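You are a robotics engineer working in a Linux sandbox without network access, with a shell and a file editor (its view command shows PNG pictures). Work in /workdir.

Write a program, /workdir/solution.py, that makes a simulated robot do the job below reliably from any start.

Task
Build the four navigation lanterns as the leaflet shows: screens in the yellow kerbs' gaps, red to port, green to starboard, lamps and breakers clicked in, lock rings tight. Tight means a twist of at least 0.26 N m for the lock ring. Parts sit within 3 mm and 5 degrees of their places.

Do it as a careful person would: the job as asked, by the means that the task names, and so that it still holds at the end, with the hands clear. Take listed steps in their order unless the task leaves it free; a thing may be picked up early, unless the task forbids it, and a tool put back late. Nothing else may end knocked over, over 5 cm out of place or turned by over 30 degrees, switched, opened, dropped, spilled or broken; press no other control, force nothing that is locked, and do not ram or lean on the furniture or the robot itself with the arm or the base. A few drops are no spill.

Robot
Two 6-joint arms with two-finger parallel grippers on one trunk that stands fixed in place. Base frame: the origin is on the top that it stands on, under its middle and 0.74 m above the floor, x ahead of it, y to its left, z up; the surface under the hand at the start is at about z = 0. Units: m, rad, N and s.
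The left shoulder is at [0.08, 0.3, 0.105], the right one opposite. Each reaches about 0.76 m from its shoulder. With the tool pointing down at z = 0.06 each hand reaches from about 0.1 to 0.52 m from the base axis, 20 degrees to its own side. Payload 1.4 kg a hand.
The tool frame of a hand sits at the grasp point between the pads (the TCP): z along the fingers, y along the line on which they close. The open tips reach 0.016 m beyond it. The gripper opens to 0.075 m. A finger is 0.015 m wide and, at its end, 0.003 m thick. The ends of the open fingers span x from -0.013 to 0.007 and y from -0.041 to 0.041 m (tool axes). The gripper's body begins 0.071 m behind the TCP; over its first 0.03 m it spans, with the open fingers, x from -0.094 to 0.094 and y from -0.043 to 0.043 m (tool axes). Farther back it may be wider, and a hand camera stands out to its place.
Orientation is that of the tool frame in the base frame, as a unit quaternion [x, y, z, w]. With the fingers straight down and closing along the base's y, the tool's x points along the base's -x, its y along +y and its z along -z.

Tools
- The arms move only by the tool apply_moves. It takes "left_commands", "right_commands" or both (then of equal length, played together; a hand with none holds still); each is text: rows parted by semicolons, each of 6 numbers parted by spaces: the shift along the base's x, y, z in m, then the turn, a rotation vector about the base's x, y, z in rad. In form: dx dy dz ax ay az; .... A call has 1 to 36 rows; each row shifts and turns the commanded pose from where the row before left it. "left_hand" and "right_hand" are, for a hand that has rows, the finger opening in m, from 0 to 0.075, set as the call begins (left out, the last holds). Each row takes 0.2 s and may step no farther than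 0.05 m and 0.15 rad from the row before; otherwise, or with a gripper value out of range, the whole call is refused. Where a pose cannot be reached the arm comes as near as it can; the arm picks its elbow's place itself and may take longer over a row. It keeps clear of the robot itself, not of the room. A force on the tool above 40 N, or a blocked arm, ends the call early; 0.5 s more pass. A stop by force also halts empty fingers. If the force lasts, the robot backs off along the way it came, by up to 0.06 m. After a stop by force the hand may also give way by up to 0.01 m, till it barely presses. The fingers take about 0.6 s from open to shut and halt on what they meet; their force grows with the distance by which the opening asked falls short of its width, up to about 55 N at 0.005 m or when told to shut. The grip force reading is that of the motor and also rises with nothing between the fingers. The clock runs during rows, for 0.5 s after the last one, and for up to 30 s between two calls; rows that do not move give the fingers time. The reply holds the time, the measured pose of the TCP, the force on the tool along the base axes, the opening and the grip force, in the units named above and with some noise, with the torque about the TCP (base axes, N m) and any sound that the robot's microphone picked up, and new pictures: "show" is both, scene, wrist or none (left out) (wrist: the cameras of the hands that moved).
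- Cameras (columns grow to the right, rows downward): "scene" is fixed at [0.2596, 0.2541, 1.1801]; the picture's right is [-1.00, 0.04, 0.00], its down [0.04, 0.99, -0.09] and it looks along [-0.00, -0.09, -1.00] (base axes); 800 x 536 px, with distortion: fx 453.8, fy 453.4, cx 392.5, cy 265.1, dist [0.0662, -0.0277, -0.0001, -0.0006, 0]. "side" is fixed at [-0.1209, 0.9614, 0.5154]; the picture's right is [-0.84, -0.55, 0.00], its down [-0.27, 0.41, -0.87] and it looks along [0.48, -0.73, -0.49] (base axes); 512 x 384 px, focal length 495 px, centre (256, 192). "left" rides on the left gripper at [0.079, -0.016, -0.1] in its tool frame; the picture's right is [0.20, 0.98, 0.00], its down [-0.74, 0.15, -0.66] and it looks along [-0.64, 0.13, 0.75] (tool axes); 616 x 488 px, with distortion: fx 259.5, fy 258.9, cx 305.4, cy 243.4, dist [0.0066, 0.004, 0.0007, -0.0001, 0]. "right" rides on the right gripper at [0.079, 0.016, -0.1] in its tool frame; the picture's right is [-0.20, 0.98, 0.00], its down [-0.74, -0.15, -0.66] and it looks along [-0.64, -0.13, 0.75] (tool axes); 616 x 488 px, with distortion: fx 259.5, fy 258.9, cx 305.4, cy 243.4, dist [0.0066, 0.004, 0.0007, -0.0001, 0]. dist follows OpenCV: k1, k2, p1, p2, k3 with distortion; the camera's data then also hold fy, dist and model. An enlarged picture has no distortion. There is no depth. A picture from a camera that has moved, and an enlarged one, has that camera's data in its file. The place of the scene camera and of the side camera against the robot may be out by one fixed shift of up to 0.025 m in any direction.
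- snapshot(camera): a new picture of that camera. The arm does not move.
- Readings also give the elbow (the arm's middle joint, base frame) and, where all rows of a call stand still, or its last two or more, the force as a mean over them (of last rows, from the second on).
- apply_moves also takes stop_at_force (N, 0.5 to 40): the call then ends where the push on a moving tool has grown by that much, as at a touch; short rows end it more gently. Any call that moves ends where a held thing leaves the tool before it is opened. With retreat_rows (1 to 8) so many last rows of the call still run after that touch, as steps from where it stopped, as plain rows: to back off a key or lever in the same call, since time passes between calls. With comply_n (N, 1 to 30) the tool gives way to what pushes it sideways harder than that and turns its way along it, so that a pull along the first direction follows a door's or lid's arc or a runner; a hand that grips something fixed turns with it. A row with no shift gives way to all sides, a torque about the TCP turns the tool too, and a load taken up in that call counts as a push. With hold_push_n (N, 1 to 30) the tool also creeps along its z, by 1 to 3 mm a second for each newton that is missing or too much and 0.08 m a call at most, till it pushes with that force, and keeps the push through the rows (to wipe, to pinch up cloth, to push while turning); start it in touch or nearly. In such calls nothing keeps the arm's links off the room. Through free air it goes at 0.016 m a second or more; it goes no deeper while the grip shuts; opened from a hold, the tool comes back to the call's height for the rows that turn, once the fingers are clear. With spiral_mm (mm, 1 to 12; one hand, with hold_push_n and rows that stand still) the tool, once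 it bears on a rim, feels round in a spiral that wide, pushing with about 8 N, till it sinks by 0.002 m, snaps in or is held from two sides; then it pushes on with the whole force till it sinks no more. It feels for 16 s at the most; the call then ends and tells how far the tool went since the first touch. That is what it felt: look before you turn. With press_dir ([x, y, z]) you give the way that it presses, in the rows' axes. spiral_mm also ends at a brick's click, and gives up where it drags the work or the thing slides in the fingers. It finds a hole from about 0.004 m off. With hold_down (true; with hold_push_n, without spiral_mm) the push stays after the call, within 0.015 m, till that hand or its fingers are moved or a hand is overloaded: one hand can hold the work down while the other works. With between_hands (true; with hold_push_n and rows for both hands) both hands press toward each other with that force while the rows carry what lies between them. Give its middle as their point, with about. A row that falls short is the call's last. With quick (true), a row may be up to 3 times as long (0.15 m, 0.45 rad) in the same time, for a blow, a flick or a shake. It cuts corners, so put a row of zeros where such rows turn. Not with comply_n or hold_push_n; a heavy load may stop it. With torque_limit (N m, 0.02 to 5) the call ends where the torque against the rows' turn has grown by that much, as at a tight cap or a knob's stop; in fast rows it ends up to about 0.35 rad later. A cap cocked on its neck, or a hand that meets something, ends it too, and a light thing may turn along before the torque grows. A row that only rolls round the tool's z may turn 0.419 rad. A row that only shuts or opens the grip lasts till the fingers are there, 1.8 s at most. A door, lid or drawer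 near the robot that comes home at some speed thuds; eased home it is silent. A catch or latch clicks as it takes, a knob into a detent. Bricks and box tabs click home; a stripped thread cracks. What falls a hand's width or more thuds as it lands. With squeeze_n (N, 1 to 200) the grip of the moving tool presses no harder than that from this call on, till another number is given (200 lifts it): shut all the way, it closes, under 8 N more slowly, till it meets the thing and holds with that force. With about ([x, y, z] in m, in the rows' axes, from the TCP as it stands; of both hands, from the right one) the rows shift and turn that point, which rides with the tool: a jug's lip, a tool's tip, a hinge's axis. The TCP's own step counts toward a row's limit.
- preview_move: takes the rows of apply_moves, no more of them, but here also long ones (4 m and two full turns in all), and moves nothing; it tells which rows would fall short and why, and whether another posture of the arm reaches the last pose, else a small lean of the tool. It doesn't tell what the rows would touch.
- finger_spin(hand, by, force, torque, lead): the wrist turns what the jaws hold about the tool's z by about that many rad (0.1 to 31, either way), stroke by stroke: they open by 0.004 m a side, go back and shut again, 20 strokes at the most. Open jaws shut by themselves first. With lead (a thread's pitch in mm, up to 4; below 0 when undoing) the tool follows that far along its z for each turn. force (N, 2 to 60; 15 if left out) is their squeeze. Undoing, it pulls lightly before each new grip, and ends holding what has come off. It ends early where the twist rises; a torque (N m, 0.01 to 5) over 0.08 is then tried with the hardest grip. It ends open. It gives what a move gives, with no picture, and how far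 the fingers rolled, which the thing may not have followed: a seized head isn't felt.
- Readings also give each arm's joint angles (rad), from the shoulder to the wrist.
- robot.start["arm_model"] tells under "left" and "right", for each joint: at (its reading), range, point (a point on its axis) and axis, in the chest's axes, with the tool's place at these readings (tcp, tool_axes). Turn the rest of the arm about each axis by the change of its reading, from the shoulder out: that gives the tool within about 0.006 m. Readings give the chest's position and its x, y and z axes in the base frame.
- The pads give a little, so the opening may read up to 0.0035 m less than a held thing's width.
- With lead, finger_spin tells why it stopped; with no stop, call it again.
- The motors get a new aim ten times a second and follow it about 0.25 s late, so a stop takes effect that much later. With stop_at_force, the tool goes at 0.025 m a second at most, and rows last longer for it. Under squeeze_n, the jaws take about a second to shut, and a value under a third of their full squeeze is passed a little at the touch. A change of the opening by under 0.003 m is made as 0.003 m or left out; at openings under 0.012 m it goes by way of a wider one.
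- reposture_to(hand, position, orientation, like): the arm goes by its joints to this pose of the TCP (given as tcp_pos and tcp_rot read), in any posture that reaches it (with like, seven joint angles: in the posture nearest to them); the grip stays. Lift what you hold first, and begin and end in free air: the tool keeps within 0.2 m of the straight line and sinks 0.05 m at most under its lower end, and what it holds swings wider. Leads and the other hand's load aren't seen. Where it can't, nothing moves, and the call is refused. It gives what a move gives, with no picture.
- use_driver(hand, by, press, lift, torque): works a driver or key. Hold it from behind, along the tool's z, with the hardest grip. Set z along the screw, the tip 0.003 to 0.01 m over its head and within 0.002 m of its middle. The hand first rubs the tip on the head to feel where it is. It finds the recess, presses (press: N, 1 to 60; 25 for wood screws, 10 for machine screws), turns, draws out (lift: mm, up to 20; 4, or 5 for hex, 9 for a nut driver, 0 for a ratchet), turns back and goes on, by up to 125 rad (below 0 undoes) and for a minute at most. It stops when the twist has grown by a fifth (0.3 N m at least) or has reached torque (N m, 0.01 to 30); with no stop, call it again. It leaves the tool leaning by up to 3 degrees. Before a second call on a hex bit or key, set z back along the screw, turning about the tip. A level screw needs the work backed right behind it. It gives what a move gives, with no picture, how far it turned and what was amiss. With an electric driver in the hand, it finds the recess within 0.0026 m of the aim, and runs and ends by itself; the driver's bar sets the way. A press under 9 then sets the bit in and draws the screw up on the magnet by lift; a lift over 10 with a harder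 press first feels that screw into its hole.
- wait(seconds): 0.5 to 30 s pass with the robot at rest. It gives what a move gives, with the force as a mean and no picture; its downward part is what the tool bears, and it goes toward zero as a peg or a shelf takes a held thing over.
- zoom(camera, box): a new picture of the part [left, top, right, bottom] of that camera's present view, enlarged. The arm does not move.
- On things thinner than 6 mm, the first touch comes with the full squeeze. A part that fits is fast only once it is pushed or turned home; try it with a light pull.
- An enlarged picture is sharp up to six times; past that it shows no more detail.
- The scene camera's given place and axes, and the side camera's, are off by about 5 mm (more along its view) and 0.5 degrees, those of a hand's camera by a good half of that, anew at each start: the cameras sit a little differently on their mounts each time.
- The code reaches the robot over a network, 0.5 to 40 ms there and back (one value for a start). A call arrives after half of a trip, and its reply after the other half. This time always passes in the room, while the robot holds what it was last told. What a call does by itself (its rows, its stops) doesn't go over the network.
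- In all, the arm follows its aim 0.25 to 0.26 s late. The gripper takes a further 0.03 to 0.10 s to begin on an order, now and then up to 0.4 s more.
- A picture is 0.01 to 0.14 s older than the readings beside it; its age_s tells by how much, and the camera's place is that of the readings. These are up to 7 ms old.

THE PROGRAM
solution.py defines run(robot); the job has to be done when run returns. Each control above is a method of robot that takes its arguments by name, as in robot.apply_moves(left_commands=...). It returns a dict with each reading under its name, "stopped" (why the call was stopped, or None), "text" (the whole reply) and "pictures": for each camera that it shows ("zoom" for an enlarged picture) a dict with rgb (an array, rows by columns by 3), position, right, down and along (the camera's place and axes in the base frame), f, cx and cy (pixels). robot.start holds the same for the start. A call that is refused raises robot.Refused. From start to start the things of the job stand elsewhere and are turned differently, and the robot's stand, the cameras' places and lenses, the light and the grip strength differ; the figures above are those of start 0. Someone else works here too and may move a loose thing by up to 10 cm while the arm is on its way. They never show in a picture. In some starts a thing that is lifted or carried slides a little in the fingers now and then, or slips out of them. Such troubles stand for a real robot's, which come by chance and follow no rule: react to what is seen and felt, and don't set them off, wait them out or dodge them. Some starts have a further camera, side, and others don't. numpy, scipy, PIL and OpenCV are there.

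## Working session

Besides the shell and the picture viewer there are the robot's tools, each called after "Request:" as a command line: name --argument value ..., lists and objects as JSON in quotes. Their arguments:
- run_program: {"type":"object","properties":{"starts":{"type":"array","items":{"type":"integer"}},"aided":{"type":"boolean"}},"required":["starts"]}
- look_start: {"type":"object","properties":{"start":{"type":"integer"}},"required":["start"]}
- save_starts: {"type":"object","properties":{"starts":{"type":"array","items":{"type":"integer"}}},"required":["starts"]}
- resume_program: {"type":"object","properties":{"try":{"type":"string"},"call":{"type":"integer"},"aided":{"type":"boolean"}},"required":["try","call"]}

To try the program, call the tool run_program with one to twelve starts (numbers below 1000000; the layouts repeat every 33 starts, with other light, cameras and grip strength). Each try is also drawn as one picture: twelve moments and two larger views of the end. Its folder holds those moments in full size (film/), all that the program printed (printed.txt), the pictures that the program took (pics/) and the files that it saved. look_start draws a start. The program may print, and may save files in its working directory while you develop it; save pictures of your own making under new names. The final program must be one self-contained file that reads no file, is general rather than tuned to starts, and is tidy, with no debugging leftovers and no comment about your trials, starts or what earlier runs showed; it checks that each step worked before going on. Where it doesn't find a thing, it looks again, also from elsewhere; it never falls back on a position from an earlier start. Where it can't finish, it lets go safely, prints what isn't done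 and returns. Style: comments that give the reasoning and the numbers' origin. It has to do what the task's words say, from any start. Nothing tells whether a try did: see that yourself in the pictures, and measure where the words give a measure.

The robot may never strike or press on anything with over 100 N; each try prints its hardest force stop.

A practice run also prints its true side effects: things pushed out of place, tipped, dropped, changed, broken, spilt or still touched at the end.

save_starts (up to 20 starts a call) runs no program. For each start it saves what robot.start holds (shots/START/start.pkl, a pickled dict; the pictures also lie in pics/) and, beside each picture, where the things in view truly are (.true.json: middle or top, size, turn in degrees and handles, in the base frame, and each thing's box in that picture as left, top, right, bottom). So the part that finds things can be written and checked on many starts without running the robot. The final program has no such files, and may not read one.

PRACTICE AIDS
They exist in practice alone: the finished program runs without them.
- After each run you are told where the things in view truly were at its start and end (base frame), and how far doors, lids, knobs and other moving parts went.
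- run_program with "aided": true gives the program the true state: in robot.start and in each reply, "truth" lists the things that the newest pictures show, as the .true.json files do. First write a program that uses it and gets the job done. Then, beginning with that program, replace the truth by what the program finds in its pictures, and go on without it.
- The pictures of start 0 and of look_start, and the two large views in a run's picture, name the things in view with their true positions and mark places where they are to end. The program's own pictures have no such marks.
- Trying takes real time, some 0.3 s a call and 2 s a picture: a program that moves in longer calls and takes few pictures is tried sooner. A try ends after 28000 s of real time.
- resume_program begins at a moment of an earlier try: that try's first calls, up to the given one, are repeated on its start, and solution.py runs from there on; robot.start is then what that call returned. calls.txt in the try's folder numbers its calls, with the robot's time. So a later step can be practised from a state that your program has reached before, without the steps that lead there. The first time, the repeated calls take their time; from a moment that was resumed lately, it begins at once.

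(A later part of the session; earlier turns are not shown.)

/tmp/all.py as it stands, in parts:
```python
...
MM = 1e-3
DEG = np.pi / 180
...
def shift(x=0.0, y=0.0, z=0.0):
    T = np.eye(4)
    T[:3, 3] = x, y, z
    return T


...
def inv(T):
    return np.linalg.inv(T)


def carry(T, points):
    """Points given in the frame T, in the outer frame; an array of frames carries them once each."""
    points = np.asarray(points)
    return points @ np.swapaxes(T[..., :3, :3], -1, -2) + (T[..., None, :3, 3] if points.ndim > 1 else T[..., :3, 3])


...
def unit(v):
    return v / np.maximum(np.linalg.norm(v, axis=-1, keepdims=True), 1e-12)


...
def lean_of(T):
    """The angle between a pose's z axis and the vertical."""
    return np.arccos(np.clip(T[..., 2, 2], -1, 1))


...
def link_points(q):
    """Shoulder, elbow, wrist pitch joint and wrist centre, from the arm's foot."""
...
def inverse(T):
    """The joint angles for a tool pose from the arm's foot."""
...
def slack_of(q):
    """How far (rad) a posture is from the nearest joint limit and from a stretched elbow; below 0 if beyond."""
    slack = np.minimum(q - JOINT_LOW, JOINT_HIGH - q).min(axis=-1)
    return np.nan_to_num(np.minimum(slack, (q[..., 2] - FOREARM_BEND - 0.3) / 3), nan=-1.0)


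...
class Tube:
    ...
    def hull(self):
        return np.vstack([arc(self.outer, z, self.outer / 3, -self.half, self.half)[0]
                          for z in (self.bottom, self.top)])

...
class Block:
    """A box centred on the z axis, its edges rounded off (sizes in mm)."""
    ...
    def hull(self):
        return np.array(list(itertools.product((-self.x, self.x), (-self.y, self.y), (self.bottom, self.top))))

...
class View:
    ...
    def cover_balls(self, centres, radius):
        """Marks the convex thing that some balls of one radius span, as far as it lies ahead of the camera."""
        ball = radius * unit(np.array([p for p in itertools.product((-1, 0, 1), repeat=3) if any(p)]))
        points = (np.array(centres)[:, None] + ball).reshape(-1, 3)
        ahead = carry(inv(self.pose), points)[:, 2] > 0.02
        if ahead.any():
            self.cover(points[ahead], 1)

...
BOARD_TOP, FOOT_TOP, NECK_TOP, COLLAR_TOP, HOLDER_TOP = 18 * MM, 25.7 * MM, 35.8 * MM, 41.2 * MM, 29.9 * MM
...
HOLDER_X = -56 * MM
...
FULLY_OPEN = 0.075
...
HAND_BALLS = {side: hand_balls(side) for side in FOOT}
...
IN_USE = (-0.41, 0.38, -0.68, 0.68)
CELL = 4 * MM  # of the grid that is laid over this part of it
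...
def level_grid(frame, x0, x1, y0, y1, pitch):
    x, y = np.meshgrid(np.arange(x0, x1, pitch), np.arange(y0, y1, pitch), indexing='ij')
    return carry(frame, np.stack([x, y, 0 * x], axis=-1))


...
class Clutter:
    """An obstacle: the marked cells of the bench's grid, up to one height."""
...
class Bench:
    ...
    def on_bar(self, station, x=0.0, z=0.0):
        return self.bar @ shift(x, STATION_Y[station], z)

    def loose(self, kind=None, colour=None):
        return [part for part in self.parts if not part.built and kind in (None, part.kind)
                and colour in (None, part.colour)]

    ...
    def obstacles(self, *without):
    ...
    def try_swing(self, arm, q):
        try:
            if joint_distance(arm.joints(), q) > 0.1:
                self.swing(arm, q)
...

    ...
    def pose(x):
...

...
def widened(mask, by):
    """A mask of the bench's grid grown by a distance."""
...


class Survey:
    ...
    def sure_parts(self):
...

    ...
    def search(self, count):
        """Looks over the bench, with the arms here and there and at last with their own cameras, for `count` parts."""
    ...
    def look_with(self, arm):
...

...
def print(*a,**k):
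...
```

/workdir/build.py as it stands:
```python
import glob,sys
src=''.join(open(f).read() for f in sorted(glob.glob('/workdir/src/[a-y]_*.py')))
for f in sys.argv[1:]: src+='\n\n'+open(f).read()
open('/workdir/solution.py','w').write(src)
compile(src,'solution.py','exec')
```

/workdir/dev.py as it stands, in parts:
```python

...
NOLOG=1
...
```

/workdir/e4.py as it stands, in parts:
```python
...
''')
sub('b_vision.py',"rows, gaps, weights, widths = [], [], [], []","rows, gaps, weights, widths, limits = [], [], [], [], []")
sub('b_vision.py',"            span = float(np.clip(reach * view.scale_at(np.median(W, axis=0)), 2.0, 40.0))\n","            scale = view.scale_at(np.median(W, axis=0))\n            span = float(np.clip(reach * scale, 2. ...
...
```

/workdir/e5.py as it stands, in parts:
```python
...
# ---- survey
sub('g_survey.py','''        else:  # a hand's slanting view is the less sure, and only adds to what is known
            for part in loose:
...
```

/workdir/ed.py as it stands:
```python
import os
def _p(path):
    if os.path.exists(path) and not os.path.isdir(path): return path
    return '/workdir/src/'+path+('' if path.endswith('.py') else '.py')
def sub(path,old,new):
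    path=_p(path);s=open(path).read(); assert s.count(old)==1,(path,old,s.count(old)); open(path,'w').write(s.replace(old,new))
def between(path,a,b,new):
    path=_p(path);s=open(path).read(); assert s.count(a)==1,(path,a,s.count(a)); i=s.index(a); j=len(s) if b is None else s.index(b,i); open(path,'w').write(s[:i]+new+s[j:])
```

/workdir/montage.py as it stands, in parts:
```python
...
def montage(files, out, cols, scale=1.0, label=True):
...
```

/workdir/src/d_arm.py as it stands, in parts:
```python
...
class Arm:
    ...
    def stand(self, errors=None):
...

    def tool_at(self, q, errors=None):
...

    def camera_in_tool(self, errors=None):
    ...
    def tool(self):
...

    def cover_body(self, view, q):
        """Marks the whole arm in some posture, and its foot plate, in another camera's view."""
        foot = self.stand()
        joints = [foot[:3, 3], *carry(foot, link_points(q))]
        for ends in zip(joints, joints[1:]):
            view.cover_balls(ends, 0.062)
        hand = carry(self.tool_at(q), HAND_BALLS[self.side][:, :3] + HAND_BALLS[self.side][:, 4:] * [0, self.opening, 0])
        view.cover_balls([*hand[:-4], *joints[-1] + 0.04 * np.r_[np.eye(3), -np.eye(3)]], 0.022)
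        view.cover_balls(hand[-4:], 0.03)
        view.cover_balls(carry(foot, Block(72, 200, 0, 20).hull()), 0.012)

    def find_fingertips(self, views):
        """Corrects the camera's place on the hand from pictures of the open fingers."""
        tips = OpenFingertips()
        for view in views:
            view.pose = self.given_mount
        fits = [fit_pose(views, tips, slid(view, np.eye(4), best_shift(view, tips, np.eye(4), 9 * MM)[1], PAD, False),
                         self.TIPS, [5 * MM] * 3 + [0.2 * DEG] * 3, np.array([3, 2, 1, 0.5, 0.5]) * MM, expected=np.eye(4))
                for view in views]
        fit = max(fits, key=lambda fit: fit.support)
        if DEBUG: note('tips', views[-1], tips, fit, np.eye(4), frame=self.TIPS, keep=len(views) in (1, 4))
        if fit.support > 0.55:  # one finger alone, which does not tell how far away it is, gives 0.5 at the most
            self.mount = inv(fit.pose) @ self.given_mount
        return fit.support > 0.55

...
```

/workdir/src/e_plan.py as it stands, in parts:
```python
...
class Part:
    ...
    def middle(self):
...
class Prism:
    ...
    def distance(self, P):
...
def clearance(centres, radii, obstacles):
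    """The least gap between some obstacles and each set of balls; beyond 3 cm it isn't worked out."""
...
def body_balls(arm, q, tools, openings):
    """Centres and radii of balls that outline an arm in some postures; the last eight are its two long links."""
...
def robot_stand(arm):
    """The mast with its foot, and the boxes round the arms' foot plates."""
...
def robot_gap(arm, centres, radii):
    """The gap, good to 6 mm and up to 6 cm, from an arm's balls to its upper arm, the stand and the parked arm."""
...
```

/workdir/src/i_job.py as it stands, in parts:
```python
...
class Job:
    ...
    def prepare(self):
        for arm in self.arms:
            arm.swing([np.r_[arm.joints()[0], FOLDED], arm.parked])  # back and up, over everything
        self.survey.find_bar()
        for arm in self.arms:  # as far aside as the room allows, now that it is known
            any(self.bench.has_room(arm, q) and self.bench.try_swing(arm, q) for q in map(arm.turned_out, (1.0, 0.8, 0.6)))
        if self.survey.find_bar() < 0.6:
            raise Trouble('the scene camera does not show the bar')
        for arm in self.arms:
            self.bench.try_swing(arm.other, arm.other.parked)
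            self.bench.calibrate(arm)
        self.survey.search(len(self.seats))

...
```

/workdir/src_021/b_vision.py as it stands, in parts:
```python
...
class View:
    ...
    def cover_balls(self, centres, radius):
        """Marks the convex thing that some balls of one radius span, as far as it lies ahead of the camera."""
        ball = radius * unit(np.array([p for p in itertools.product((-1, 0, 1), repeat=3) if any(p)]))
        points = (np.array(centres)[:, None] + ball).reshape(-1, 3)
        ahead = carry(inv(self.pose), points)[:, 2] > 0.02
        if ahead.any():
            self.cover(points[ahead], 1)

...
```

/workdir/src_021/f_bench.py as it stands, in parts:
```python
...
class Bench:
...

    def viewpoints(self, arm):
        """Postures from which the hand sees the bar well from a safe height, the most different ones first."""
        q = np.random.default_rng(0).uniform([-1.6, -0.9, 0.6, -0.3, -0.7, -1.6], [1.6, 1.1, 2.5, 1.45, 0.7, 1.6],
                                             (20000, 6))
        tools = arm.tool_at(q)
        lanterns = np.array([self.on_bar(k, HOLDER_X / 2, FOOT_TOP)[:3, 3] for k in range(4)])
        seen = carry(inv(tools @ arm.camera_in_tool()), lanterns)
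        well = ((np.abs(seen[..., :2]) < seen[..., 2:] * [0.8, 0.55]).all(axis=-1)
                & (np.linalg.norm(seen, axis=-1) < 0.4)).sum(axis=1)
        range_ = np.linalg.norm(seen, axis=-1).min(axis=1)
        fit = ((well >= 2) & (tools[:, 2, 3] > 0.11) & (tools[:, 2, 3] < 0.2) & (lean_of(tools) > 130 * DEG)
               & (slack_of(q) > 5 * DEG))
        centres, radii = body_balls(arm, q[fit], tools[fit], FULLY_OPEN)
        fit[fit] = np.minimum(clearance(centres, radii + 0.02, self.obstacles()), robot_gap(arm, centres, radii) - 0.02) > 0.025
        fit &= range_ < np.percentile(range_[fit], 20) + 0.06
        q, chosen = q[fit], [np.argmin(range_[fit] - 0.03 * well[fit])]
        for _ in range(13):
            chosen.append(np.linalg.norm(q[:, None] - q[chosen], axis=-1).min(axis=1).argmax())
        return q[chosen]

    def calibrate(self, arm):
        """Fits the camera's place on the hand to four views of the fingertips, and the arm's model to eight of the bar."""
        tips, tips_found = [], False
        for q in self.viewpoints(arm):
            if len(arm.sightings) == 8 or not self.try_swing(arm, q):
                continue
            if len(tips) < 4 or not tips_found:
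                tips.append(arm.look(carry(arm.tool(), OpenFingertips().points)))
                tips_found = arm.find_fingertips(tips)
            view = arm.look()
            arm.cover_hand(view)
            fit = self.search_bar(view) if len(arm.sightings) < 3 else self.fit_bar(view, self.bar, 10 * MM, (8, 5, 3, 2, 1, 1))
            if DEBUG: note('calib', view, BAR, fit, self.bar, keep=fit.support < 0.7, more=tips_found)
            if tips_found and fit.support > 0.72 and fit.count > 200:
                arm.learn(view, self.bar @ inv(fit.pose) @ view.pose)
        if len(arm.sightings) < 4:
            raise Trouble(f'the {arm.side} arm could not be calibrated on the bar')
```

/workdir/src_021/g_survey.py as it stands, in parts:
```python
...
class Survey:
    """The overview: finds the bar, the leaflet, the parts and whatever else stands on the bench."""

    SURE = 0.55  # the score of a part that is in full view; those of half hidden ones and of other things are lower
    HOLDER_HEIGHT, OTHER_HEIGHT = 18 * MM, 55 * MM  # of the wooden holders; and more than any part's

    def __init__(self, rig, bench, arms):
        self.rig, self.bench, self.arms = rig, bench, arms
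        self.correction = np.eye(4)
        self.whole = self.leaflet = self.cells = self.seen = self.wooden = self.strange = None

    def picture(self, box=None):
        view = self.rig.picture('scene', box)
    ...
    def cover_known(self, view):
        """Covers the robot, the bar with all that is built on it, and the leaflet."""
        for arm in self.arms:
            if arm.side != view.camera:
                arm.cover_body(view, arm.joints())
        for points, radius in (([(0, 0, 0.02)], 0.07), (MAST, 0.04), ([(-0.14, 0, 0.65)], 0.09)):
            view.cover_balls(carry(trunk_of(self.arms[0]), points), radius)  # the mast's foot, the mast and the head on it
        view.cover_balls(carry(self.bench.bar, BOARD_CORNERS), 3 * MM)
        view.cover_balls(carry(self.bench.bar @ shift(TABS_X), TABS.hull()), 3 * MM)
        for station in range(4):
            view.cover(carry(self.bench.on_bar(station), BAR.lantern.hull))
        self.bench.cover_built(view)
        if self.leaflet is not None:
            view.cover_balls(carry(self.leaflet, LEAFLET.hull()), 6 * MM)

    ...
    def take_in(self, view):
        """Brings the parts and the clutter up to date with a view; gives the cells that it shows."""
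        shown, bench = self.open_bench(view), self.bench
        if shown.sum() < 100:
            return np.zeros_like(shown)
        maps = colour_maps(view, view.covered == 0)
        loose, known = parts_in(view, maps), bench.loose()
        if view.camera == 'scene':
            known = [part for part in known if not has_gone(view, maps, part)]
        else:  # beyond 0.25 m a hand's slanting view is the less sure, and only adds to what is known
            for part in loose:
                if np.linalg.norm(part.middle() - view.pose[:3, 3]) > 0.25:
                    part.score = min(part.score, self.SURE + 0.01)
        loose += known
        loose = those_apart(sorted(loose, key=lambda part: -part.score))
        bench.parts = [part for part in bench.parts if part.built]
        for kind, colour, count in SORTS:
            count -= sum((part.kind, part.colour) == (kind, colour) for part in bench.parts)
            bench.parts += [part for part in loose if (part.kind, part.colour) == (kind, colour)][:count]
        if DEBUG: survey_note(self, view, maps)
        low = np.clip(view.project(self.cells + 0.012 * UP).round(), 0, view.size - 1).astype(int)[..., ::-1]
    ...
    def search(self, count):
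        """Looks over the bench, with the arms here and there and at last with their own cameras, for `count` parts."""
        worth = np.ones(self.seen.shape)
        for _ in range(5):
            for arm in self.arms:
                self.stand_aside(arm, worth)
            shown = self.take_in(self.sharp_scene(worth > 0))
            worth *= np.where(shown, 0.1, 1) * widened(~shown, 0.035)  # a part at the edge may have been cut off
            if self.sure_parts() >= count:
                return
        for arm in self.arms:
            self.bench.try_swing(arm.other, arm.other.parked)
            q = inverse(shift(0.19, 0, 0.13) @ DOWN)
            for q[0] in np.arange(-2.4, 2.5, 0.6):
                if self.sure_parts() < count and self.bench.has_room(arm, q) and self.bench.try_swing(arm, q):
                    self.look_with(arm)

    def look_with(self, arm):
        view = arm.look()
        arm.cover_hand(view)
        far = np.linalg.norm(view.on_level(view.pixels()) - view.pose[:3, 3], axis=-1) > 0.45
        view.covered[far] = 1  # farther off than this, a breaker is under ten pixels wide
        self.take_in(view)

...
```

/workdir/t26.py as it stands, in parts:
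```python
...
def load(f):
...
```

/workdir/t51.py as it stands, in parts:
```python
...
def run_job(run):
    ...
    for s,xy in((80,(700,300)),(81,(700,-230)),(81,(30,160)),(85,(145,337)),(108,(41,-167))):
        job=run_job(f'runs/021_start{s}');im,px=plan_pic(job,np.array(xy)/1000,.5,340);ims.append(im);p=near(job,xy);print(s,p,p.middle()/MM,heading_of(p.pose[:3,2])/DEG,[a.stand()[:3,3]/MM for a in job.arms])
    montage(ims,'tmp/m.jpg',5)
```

View /workdir/tmp/m.jpg

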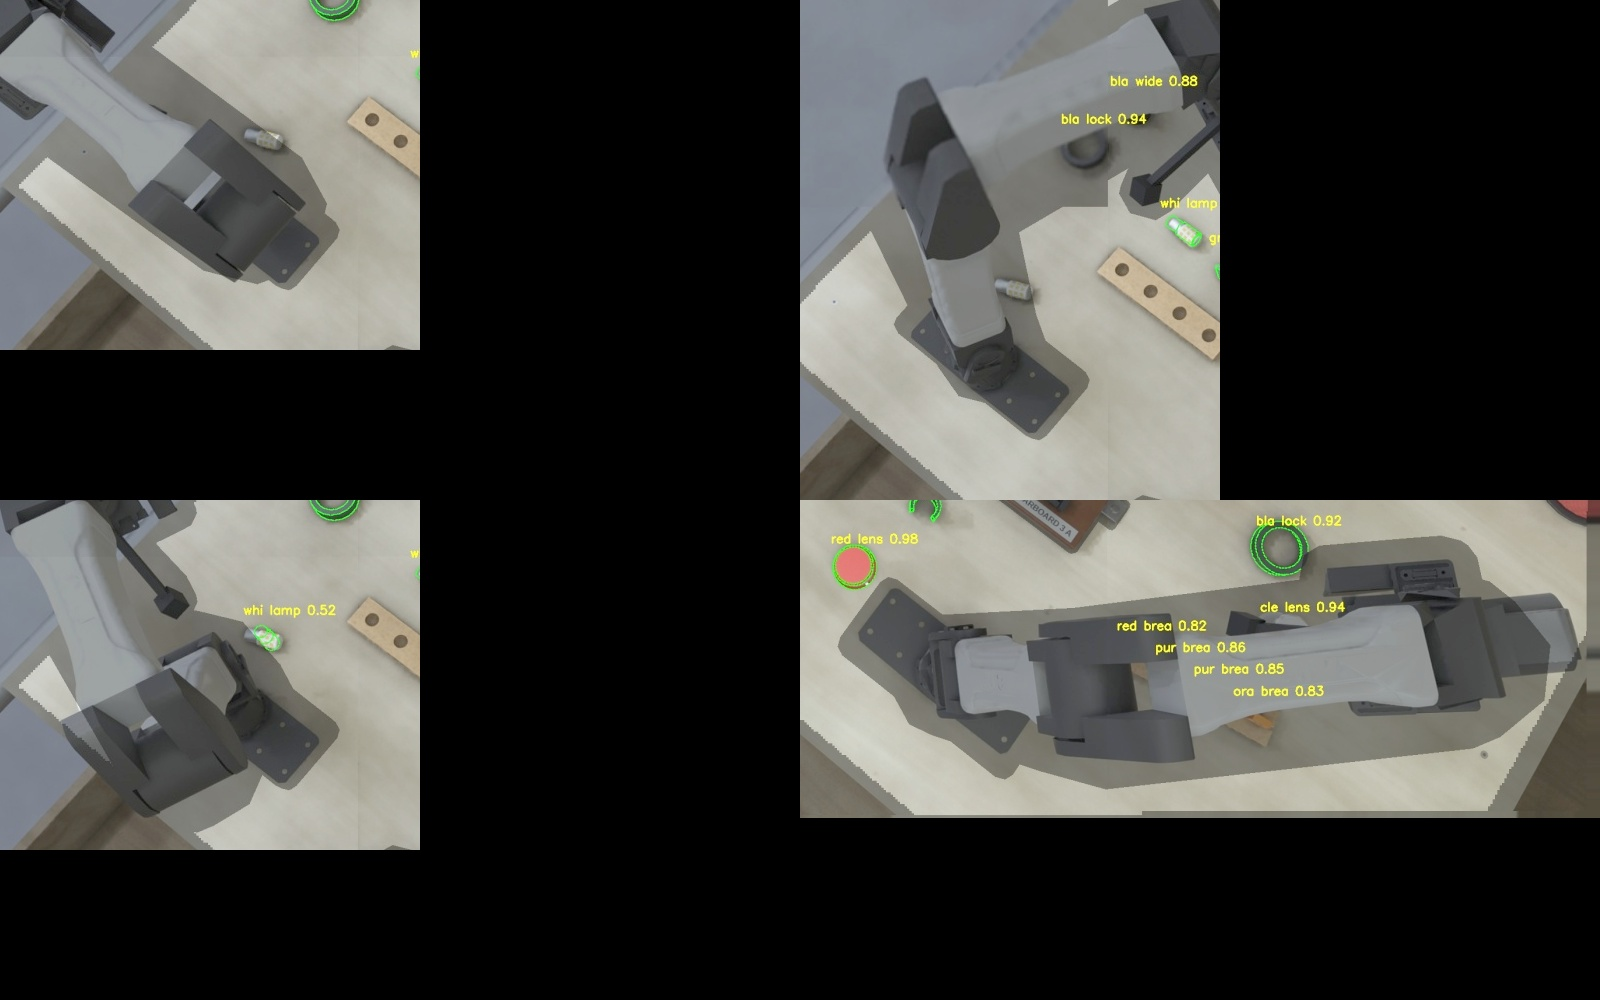

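```bash
cd /workdir; cat > /tmp/e.py <<'E'
from ed import *
sub('b_vision','''        """Marks the convex thing that some balls of one radius span, as far as it lies ahead of the camera."""
        ball = radius * unit(np.array([p for p in itertools.product((-1, 0, 1), repeat=3) if any(p)]))
        points = (np.array(centres)[:, None] + ball).reshape(-1, 3)''','''        """Marks the convex thing that some balls span, as far as it lies ahead of the camera."""
        ball = unit(np.array([p for p in itertools.product((-1, 0, 1), repeat=3) if any(p)]))
        points = (np.array(centres)[:, None] + np.reshape(radius, (-1, 1, 1)) * ball).reshape(-1, 3)''')
between('d_arm','    def cover_body(self, view, q):','    def find_fingertips','''    def cover_body(self, view, q):
        """Marks the arm in some posture, and its foot plate; the hand's own camera sees none of it but the lower end."""
        foot, own = self.stand(), view.camera == self.side
        joints, radii = [foot[:3, 3], *carry(foot, link_points(q))], np.array([40, 48, 62, 58, 62]) * MM
        view.cover_balls(carry(foot, Block(72, 200, 0, 20).hull()), 0.01)
        for k in range(2 if own else 4):
            view.cover_balls(joints[k:k + 2], radii[k:k + 2])
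        if not own:
            balls = HAND_BALLS[self.side]
            hand = carry(self.tool_at(q), balls[:, :3] + balls[:, 4:] * [0, self.opening, 0])
            view.cover_balls([*hand[:-4], *joints[-1] + 0.04 * np.r_[np.eye(3), -np.eye(3)]], 0.022)
            view.cover_balls(hand[-4:], 0.03)

''')
sub('g_survey','''            if arm.side != view.camera:
                arm.cover_body(view, arm.joints())''','''            arm.cover_body(view, arm.joints())''')
between('f_bench','    def viewpoints(self, arm):','    def calibrate','''    def outlooks(self, arm, points):
        """Postures at random with the hand well clear of everything, and some points in its camera's frame in each."""
        q = np.random.default_rng(0).uniform([-2.4, -0.9, 0.6, -0.3, -0.7, -1.9], [2.4, 1.1, 2.5, 1.45, 0.7, 1.9], (40000, 6))
        tools = arm.tool_at(q)
        fit = (tools[:, 2, 3] > 0.11) & (tools[:, 2, 3] < 0.2) & (lean_of(tools) > 130 * DEG) & (slack_of(q) > 5 * DEG)
        centres, radii = body_balls(arm, q[fit], tools[fit], FULLY_OPEN)
        fit[fit] = np.minimum(clearance(centres, radii + 0.02, self.obstacles()), robot_gap(arm, centres, radii) - 0.02) > 0.025
        return q[fit], carry(inv(tools[fit] @ arm.camera_in_tool()), points)

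    def viewpoints(self, arm):
        """Postures from which the hand sees the bar well, the most different ones first."""
        q, seen = self.outlooks(arm, [self.on_bar(k, HOLDER_X / 2, FOOT_TOP)[:3, 3] for k in range(4)])
        ranges = np.linalg.norm(seen, axis=-1)
        well = ((np.abs(seen[..., :2]) < seen[..., 2:] * [0.8, 0.55]).all(axis=-1) & (ranges < 0.4)).sum(axis=1)
        ranges, fit = ranges.min(axis=1), (well >= 2) & (np.abs(q[:, 5]) < 1.6)
        fit &= ranges < np.percentile(ranges[fit], 20) + 0.06
        q, chosen = q[fit], [np.argmin(ranges[fit] - 0.03 * well[fit])]
        for _ in range(13):
            chosen.append(np.linalg.norm(q[:, None] - q[chosen], axis=-1).min(axis=1).argmax())
        return q[chosen]

''')
between('g_survey','''        for arm in self.arms:
            self.bench.try_swing(arm.other, arm.other.parked)
            q = inverse(shift(0.19''','    def look_with','''        worth[Clutter(self.bench.bar, self.strange, 1).distance(self.cells) < 0.01] += 1
        for part in self.bench.loose():
            worth[np.linalg.norm(self.cells - part.middle(), axis=-1) < 0.03] += 10 * (part.score <= self.SURE)
        for obstacle in robot_stand(self.arms[0]) + self.bench.fixtures + self.bench.obstacles()[:2]:
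            worth[obstacle.distance(self.cells) < 0] = 0
        for _ in range(10):
            if self.sure_parts() < count:
                self.look_closer(worth)

    def look_closer(self, worth):
        """Looks with a hand from where it sees most of some cells' worth, and takes that off their worth."""
        def in_sight(seen):  # the fingers fill the lower half of the picture
            x, y, z = np.moveaxis(seen, -1, 0)
            return (np.abs(x) < z) & (y > -0.8 * z) & (y < 0.1 * z) & (np.linalg.norm(seen, axis=-1) < self.CLOSE)

        some = np.random.default_rng(0).choice(worth.size, 300, p=worth.ravel() / worth.sum())
        options = []
        for arm in self.arms:
            postures, seen = self.bench.outlooks(arm, self.cells.reshape(-1, 3)[some])
            options += [(count, arm, q) for count, q in zip(in_sight(seen).sum(axis=1), postures)]
        for _, arm, q in sorted(options, key=lambda option: -option[0])[:5]:
            if self.bench.try_swing(arm.other, arm.other.parked) and self.bench.try_swing(arm, q):
                self.look_with(arm)
                break
        worth[in_sight(carry(inv(arm.tool_at(q) @ arm.camera_in_tool()), self.cells))] *= 0.2

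''')
sub('g_survey','''        else:  # beyond 0.25 m a hand's slanting view is the less sure, and only adds to what is known
            for part in loose:
                if np.linalg.norm(part.middle() - view.pose[:3, 3]) > 0.25:''','''        else:
            for part in loose:
                if np.linalg.norm(part.middle() - view.pose[:3, 3]) > self.CLOSE:''')
sub('g_survey','''    HOLDER_HEIGHT, OTHER_HEIGHT = 18''','''    CLOSE = 0.28  # beyond this range a hand's slanting view is less sure than the scene camera's
    HOLDER_HEIGHT, OTHER_HEIGHT = 18''')
E
python /tmp/e.py 2>&1 || PYTHONPATH=. python /tmp/e.py
cat > t56.py <<'E'
from t51 import *
for s in map(int,sys.argv[1:]):
    job=run_job(f'runs/021_start{s}');S=job.survey;b=job.bench;st=pickle.load(open(f'runs/021_start{s}/state.pkl','rb'))
    S.cells=level_grid(b.bar,*IN_USE,CELL);S.seen,S.strange=st['seen'],st['strange']
    t0=time.time();print(s,[len(b.viewpoints(a)) for a in job.arms],[len(b.outlooks(a,np.zeros((1,3)))[0]) for a in job.arms],round(time.time()-t0,1))
    S.stand_aside=lambda a,w:None;S.sharp_scene=lambda w:None;S.take_in=lambda v:S.seen
    im=np.repeat((S.seen*120+40).astype(np.uint8)[...,None],3,2);im[S.strange]=(0,0,255)
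    im=cv2.resize(im,None,fx=3,fy=3,interpolation=cv2.INTER_NEAREST)
    px=lambda P:tuple(np.round(((carry(inv(b.bar),P)[:2]-[IN_USE[0],IN_USE[2]])/CELL*3)[::-1]).astype(int))
    n=[0]
    def look(a):
        n[0]+=1;C=a.tool()@a.camera_in_tool();print('  ',a.side,a.joints()/DEG,C[:3,3]/MM,round(time.time()-t0,1))
        pts=[C[:3,3]+ (d:=C[:3,:3]@[x,y,1])*min(-C[2,3]/min(d[2],-.01),.28/np.linalg.norm(d)) for x,y in((-1,-.8),(0,-.8),(1,-.8),(1,.1),(0,.1),(-1,.1))]
        cv2.polylines(im,[np.array([px(p) for p in pts])],True,(0,255,0),1);cv2.putText(im,str(n[0]),px(C[:3,3]),0,.6,(0,255,255),2)
    S.look_with=look
    for p in b.parts: cv2.circle(im,px(p.middle()),8,(255,255,0) if p.score>.55 else (255,0,255),2)
    S.search(21);cv2.imwrite(f'tmp/v{s}.jpg',im)
montage([f'tmp/v{s}.jpg' for s in sys.argv[1:]],'tmp/m.jpg',2,.8)
E
python t56.py 85 80
```

```text
85 [14, 14] [1149, 1642] 7.3
   left [-19.1 -18.4 120.7  79.0   6.2  24.3] [115.8 215.4 219.6] 11.2
   right [-78.4  26.9  71.2  61.7 -12.9 -25.7] [ 168.1 -643.0  180.3] 15.0
   left [  7.5  39.5  55.9  41.8  -1.8 -11.5] [496.1 354.0 160.0] 18.9
   right [-100.3   30.8   67.7   59.4   14.8   31.2] [ -50.9 -655.5  166.5] 22.7
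   left [-87.6 -41.7 130.9  66.0  -9.7  85.2] [-65.1 151.8 249.1] 26.3
   left [  2.6 -22.4 127.3  76.5  20.3 -78.5] [187.4 430.8 248.4] 29.9
   right [ 65.1 -33.5 139.9  43.5  21.5 -86.6] [ -7.2 -80.6 239.8] 33.6
   left [ 19.7  24.0  81.1  35.4  -6.9 -14.2] [410.0 421.6 154.1] 37.1
   right [-26.5  28.0  81.4  30.0   6.3 -85.3] [ 539.7 -410.0  227.3] 40.7
   left [-51.1  32.0  63.1  80.6   9.2  89.6] [ 243.3 -111.4  202.7] 44.4
80 [14, 14] [1717, 511] 6.8
   right [-44.3 -24.6 124.6  69.2 -21.2 -87.6] [ 271.1 -394.6  195.3] 10.1
   right [136.1  -1.9 104.3  72.3   9.7  47.8] [ -39.0 -136.3  207.8] 13.8
   right [-24.9 -26.8 130.0  47.2 -21.7 -28.6] [ 214.5 -329.5  156.3] 18.6
   right [132.8 -38.4 132.5  64.7  -7.3  52.3] [  69.3 -196.5  196.8] 22.1
   right [ 57.7 -21.3 130.6  68.8  25.1 -35.6] [  10.6 -169.4  224.7] 25.5
   right [  2.1 -10.1 121.3  37.2  -9.8 -19.7] [ 266.4 -250.1  151.8] 29.0
   right [-49.1 -16.7 118.3  80.8 -19.9 -85.2] [ 258.3 -402.4  194.5] 32.1
   left [  0.6  -0.3 120.2  65.2 -37.4 107.0] [348.9 160.6 235.6] 35.2
   right [133.2 -18.6 135.6  16.0  16.0 -28.4] [-154.5 -224.4  146.0] 40.2
   left [-23.5 -21.2 124.1  78.1 -10.1  65.8] [123.8 120.4 228.2] 45.3
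```

View /workdir/tmp/m.jpg

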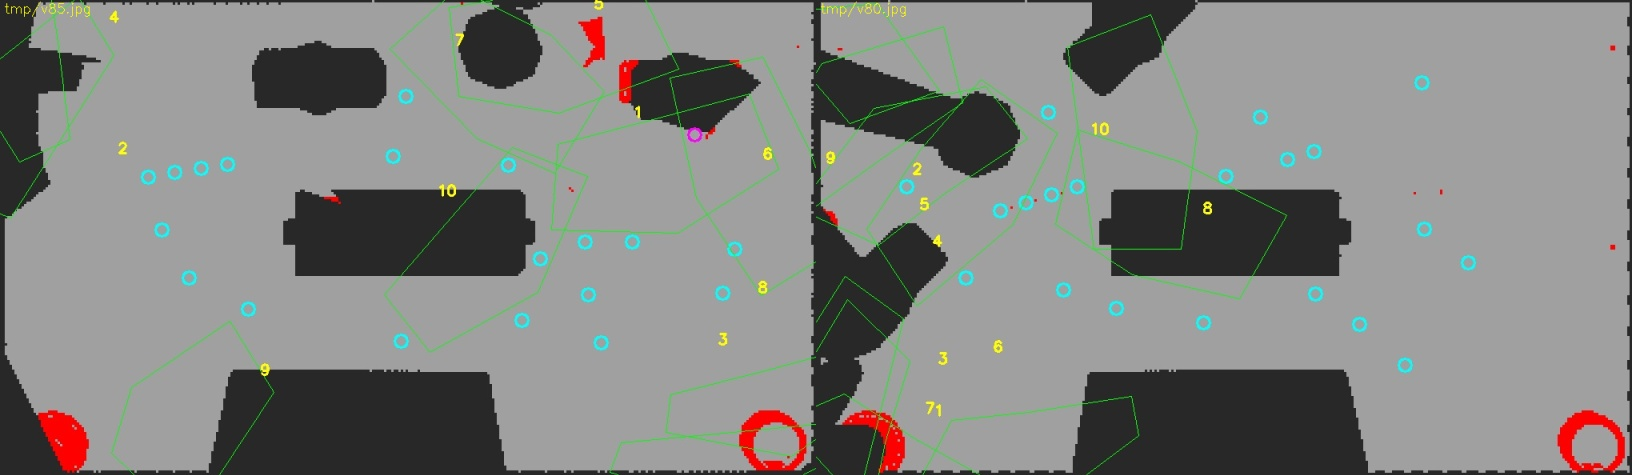

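```bash
cd /workdir; cat > /tmp/e.py <<'E'
from ed import *
sub('g_survey','''        worth = np.ones(self.seen.shape)
''','''        likely = np.exp(-(np.linalg.norm(self.cells - self.bench.bar[:3, 3], axis=-1) / 0.5) ** 4)  # they lie round the bar
        worth = likely.copy()
''')
sub('g_survey','''        worth[Clutter(self.bench.bar, self.strange, 1).distance(self.cells) < 0.01] += 1
''','''        worth += likely * widened(self.strange, 0.01)
''')
sub('f_bench','(40000, 6)','(30000, 6)')
E
PYTHONPATH=. python /tmp/e.py; python t56.py 85 80 | cut -c1-90; python build.py x0.py; python -c "
for L in (9,14,15,19,8,18,20,21,22,23,28,26): print(L,[L+33*k for k in range(1,6)])"
```

```text
85 [14, 14] [856, 1241] 5.1
   left [-19.1 -18.4 120.7  79.0   6.2  24.3] [115.8 215.4 219.6] 7.8
   right [ 65.1 -33.5 139.9  43.5  21.5 -86.6] [ -7.2 -80.6 239.8] 10.6
   right [-16.9  36.0  66.8  67.8  29.5 -50.3] [ 444.6 -297.1  233.6] 13.5
   left [-19.1 -18.4 120.7  79.0   6.2  24.3] [115.8 215.4 219.6] 16.4
   left [-51.1  32.0  63.1  80.6   9.2  89.6] [ 243.3 -111.4  202.7] 19.3
   right [ 40.9   2.3 111.8  80.0 -17.5  90.5] [ 314.8 -258.8  237.7] 22.1
   right [ 20.9 -28.8 127.9  63.3  16.3 -58.8] [ 122.1 -138.3  239.3] 24.9
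   left [-137.2  -35.4  129.0   66.4    7.4   81.2] [-128.7  272.1  205.6] 27.5
   left [-40.2  32.5  75.2  37.4  12.3 -87.3] [499.1  93.8 203.8] 30.7
   right [-69.5 -20.5 130.2  68.4  27.4 -52.0] [ 206.9 -379.3  238.1] 33.5
80 [14, 14] [1276, 381] 4.9
   left [-16.9  36.0  66.8  67.8  29.5 -50.3] [424.3 288.0 218.4] 7.6
   left [-35.4  16.4  91.0  58.3 -16.9  50.6] [233.0  12.8 213.2] 10.1
   right [ -19.8    1.7  118.5   53.4   37.7 -104.4] [ 404.5 -298.5  253.1] 12.8
   right [ 57.7 -21.3 130.6  68.8  25.1 -35.6] [  10.6 -169.4  224.7] 15.4
   left [  2.2  24.8  81.7  69.8 -31.1  46.1] [366.2 185.0 237.7] 18.0
   right [136.1  -1.9 104.3  72.3   9.7  47.8] [ -39.0 -136.3  207.8] 21.9
   left [-56.6 -10.2 117.2  79.4 -25.9  45.3] [ 25.4 109.6 254.5] 26.1
   left [-40.2  32.5  75.2  37.4  12.3 -87.3] [487.6  86.4 214.2] 28.6
   left [-41.2 -10.7 117.6  79.2   3.8 -70.0] [243.8 268.6 222.0] 31.2
   left [-136.2  -30.0  128.7   70.9  -22.1   41.9] [-92.1 311.8 227.7] 33.7
9 [42, 75, 108, 141, 174]
14 [47, 80, 113, 146, 179]
15 [48, 81, 114, 147, 180]
19 [52, 85, 118, 151, 184]
8 [41, 74, 107, 140, 173]
18 [51, 84, 117, 150, 183]
20 [53, 86, 119, 152, 185]
21 [54, 87, 120, 153, 186]
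22 [55, 88, 121, 154, 187]
23 [56, 89, 122, 155, 188]
28 [61, 94, 127, 160, 193]
26 [59, 92, 125, 158, 191]
```

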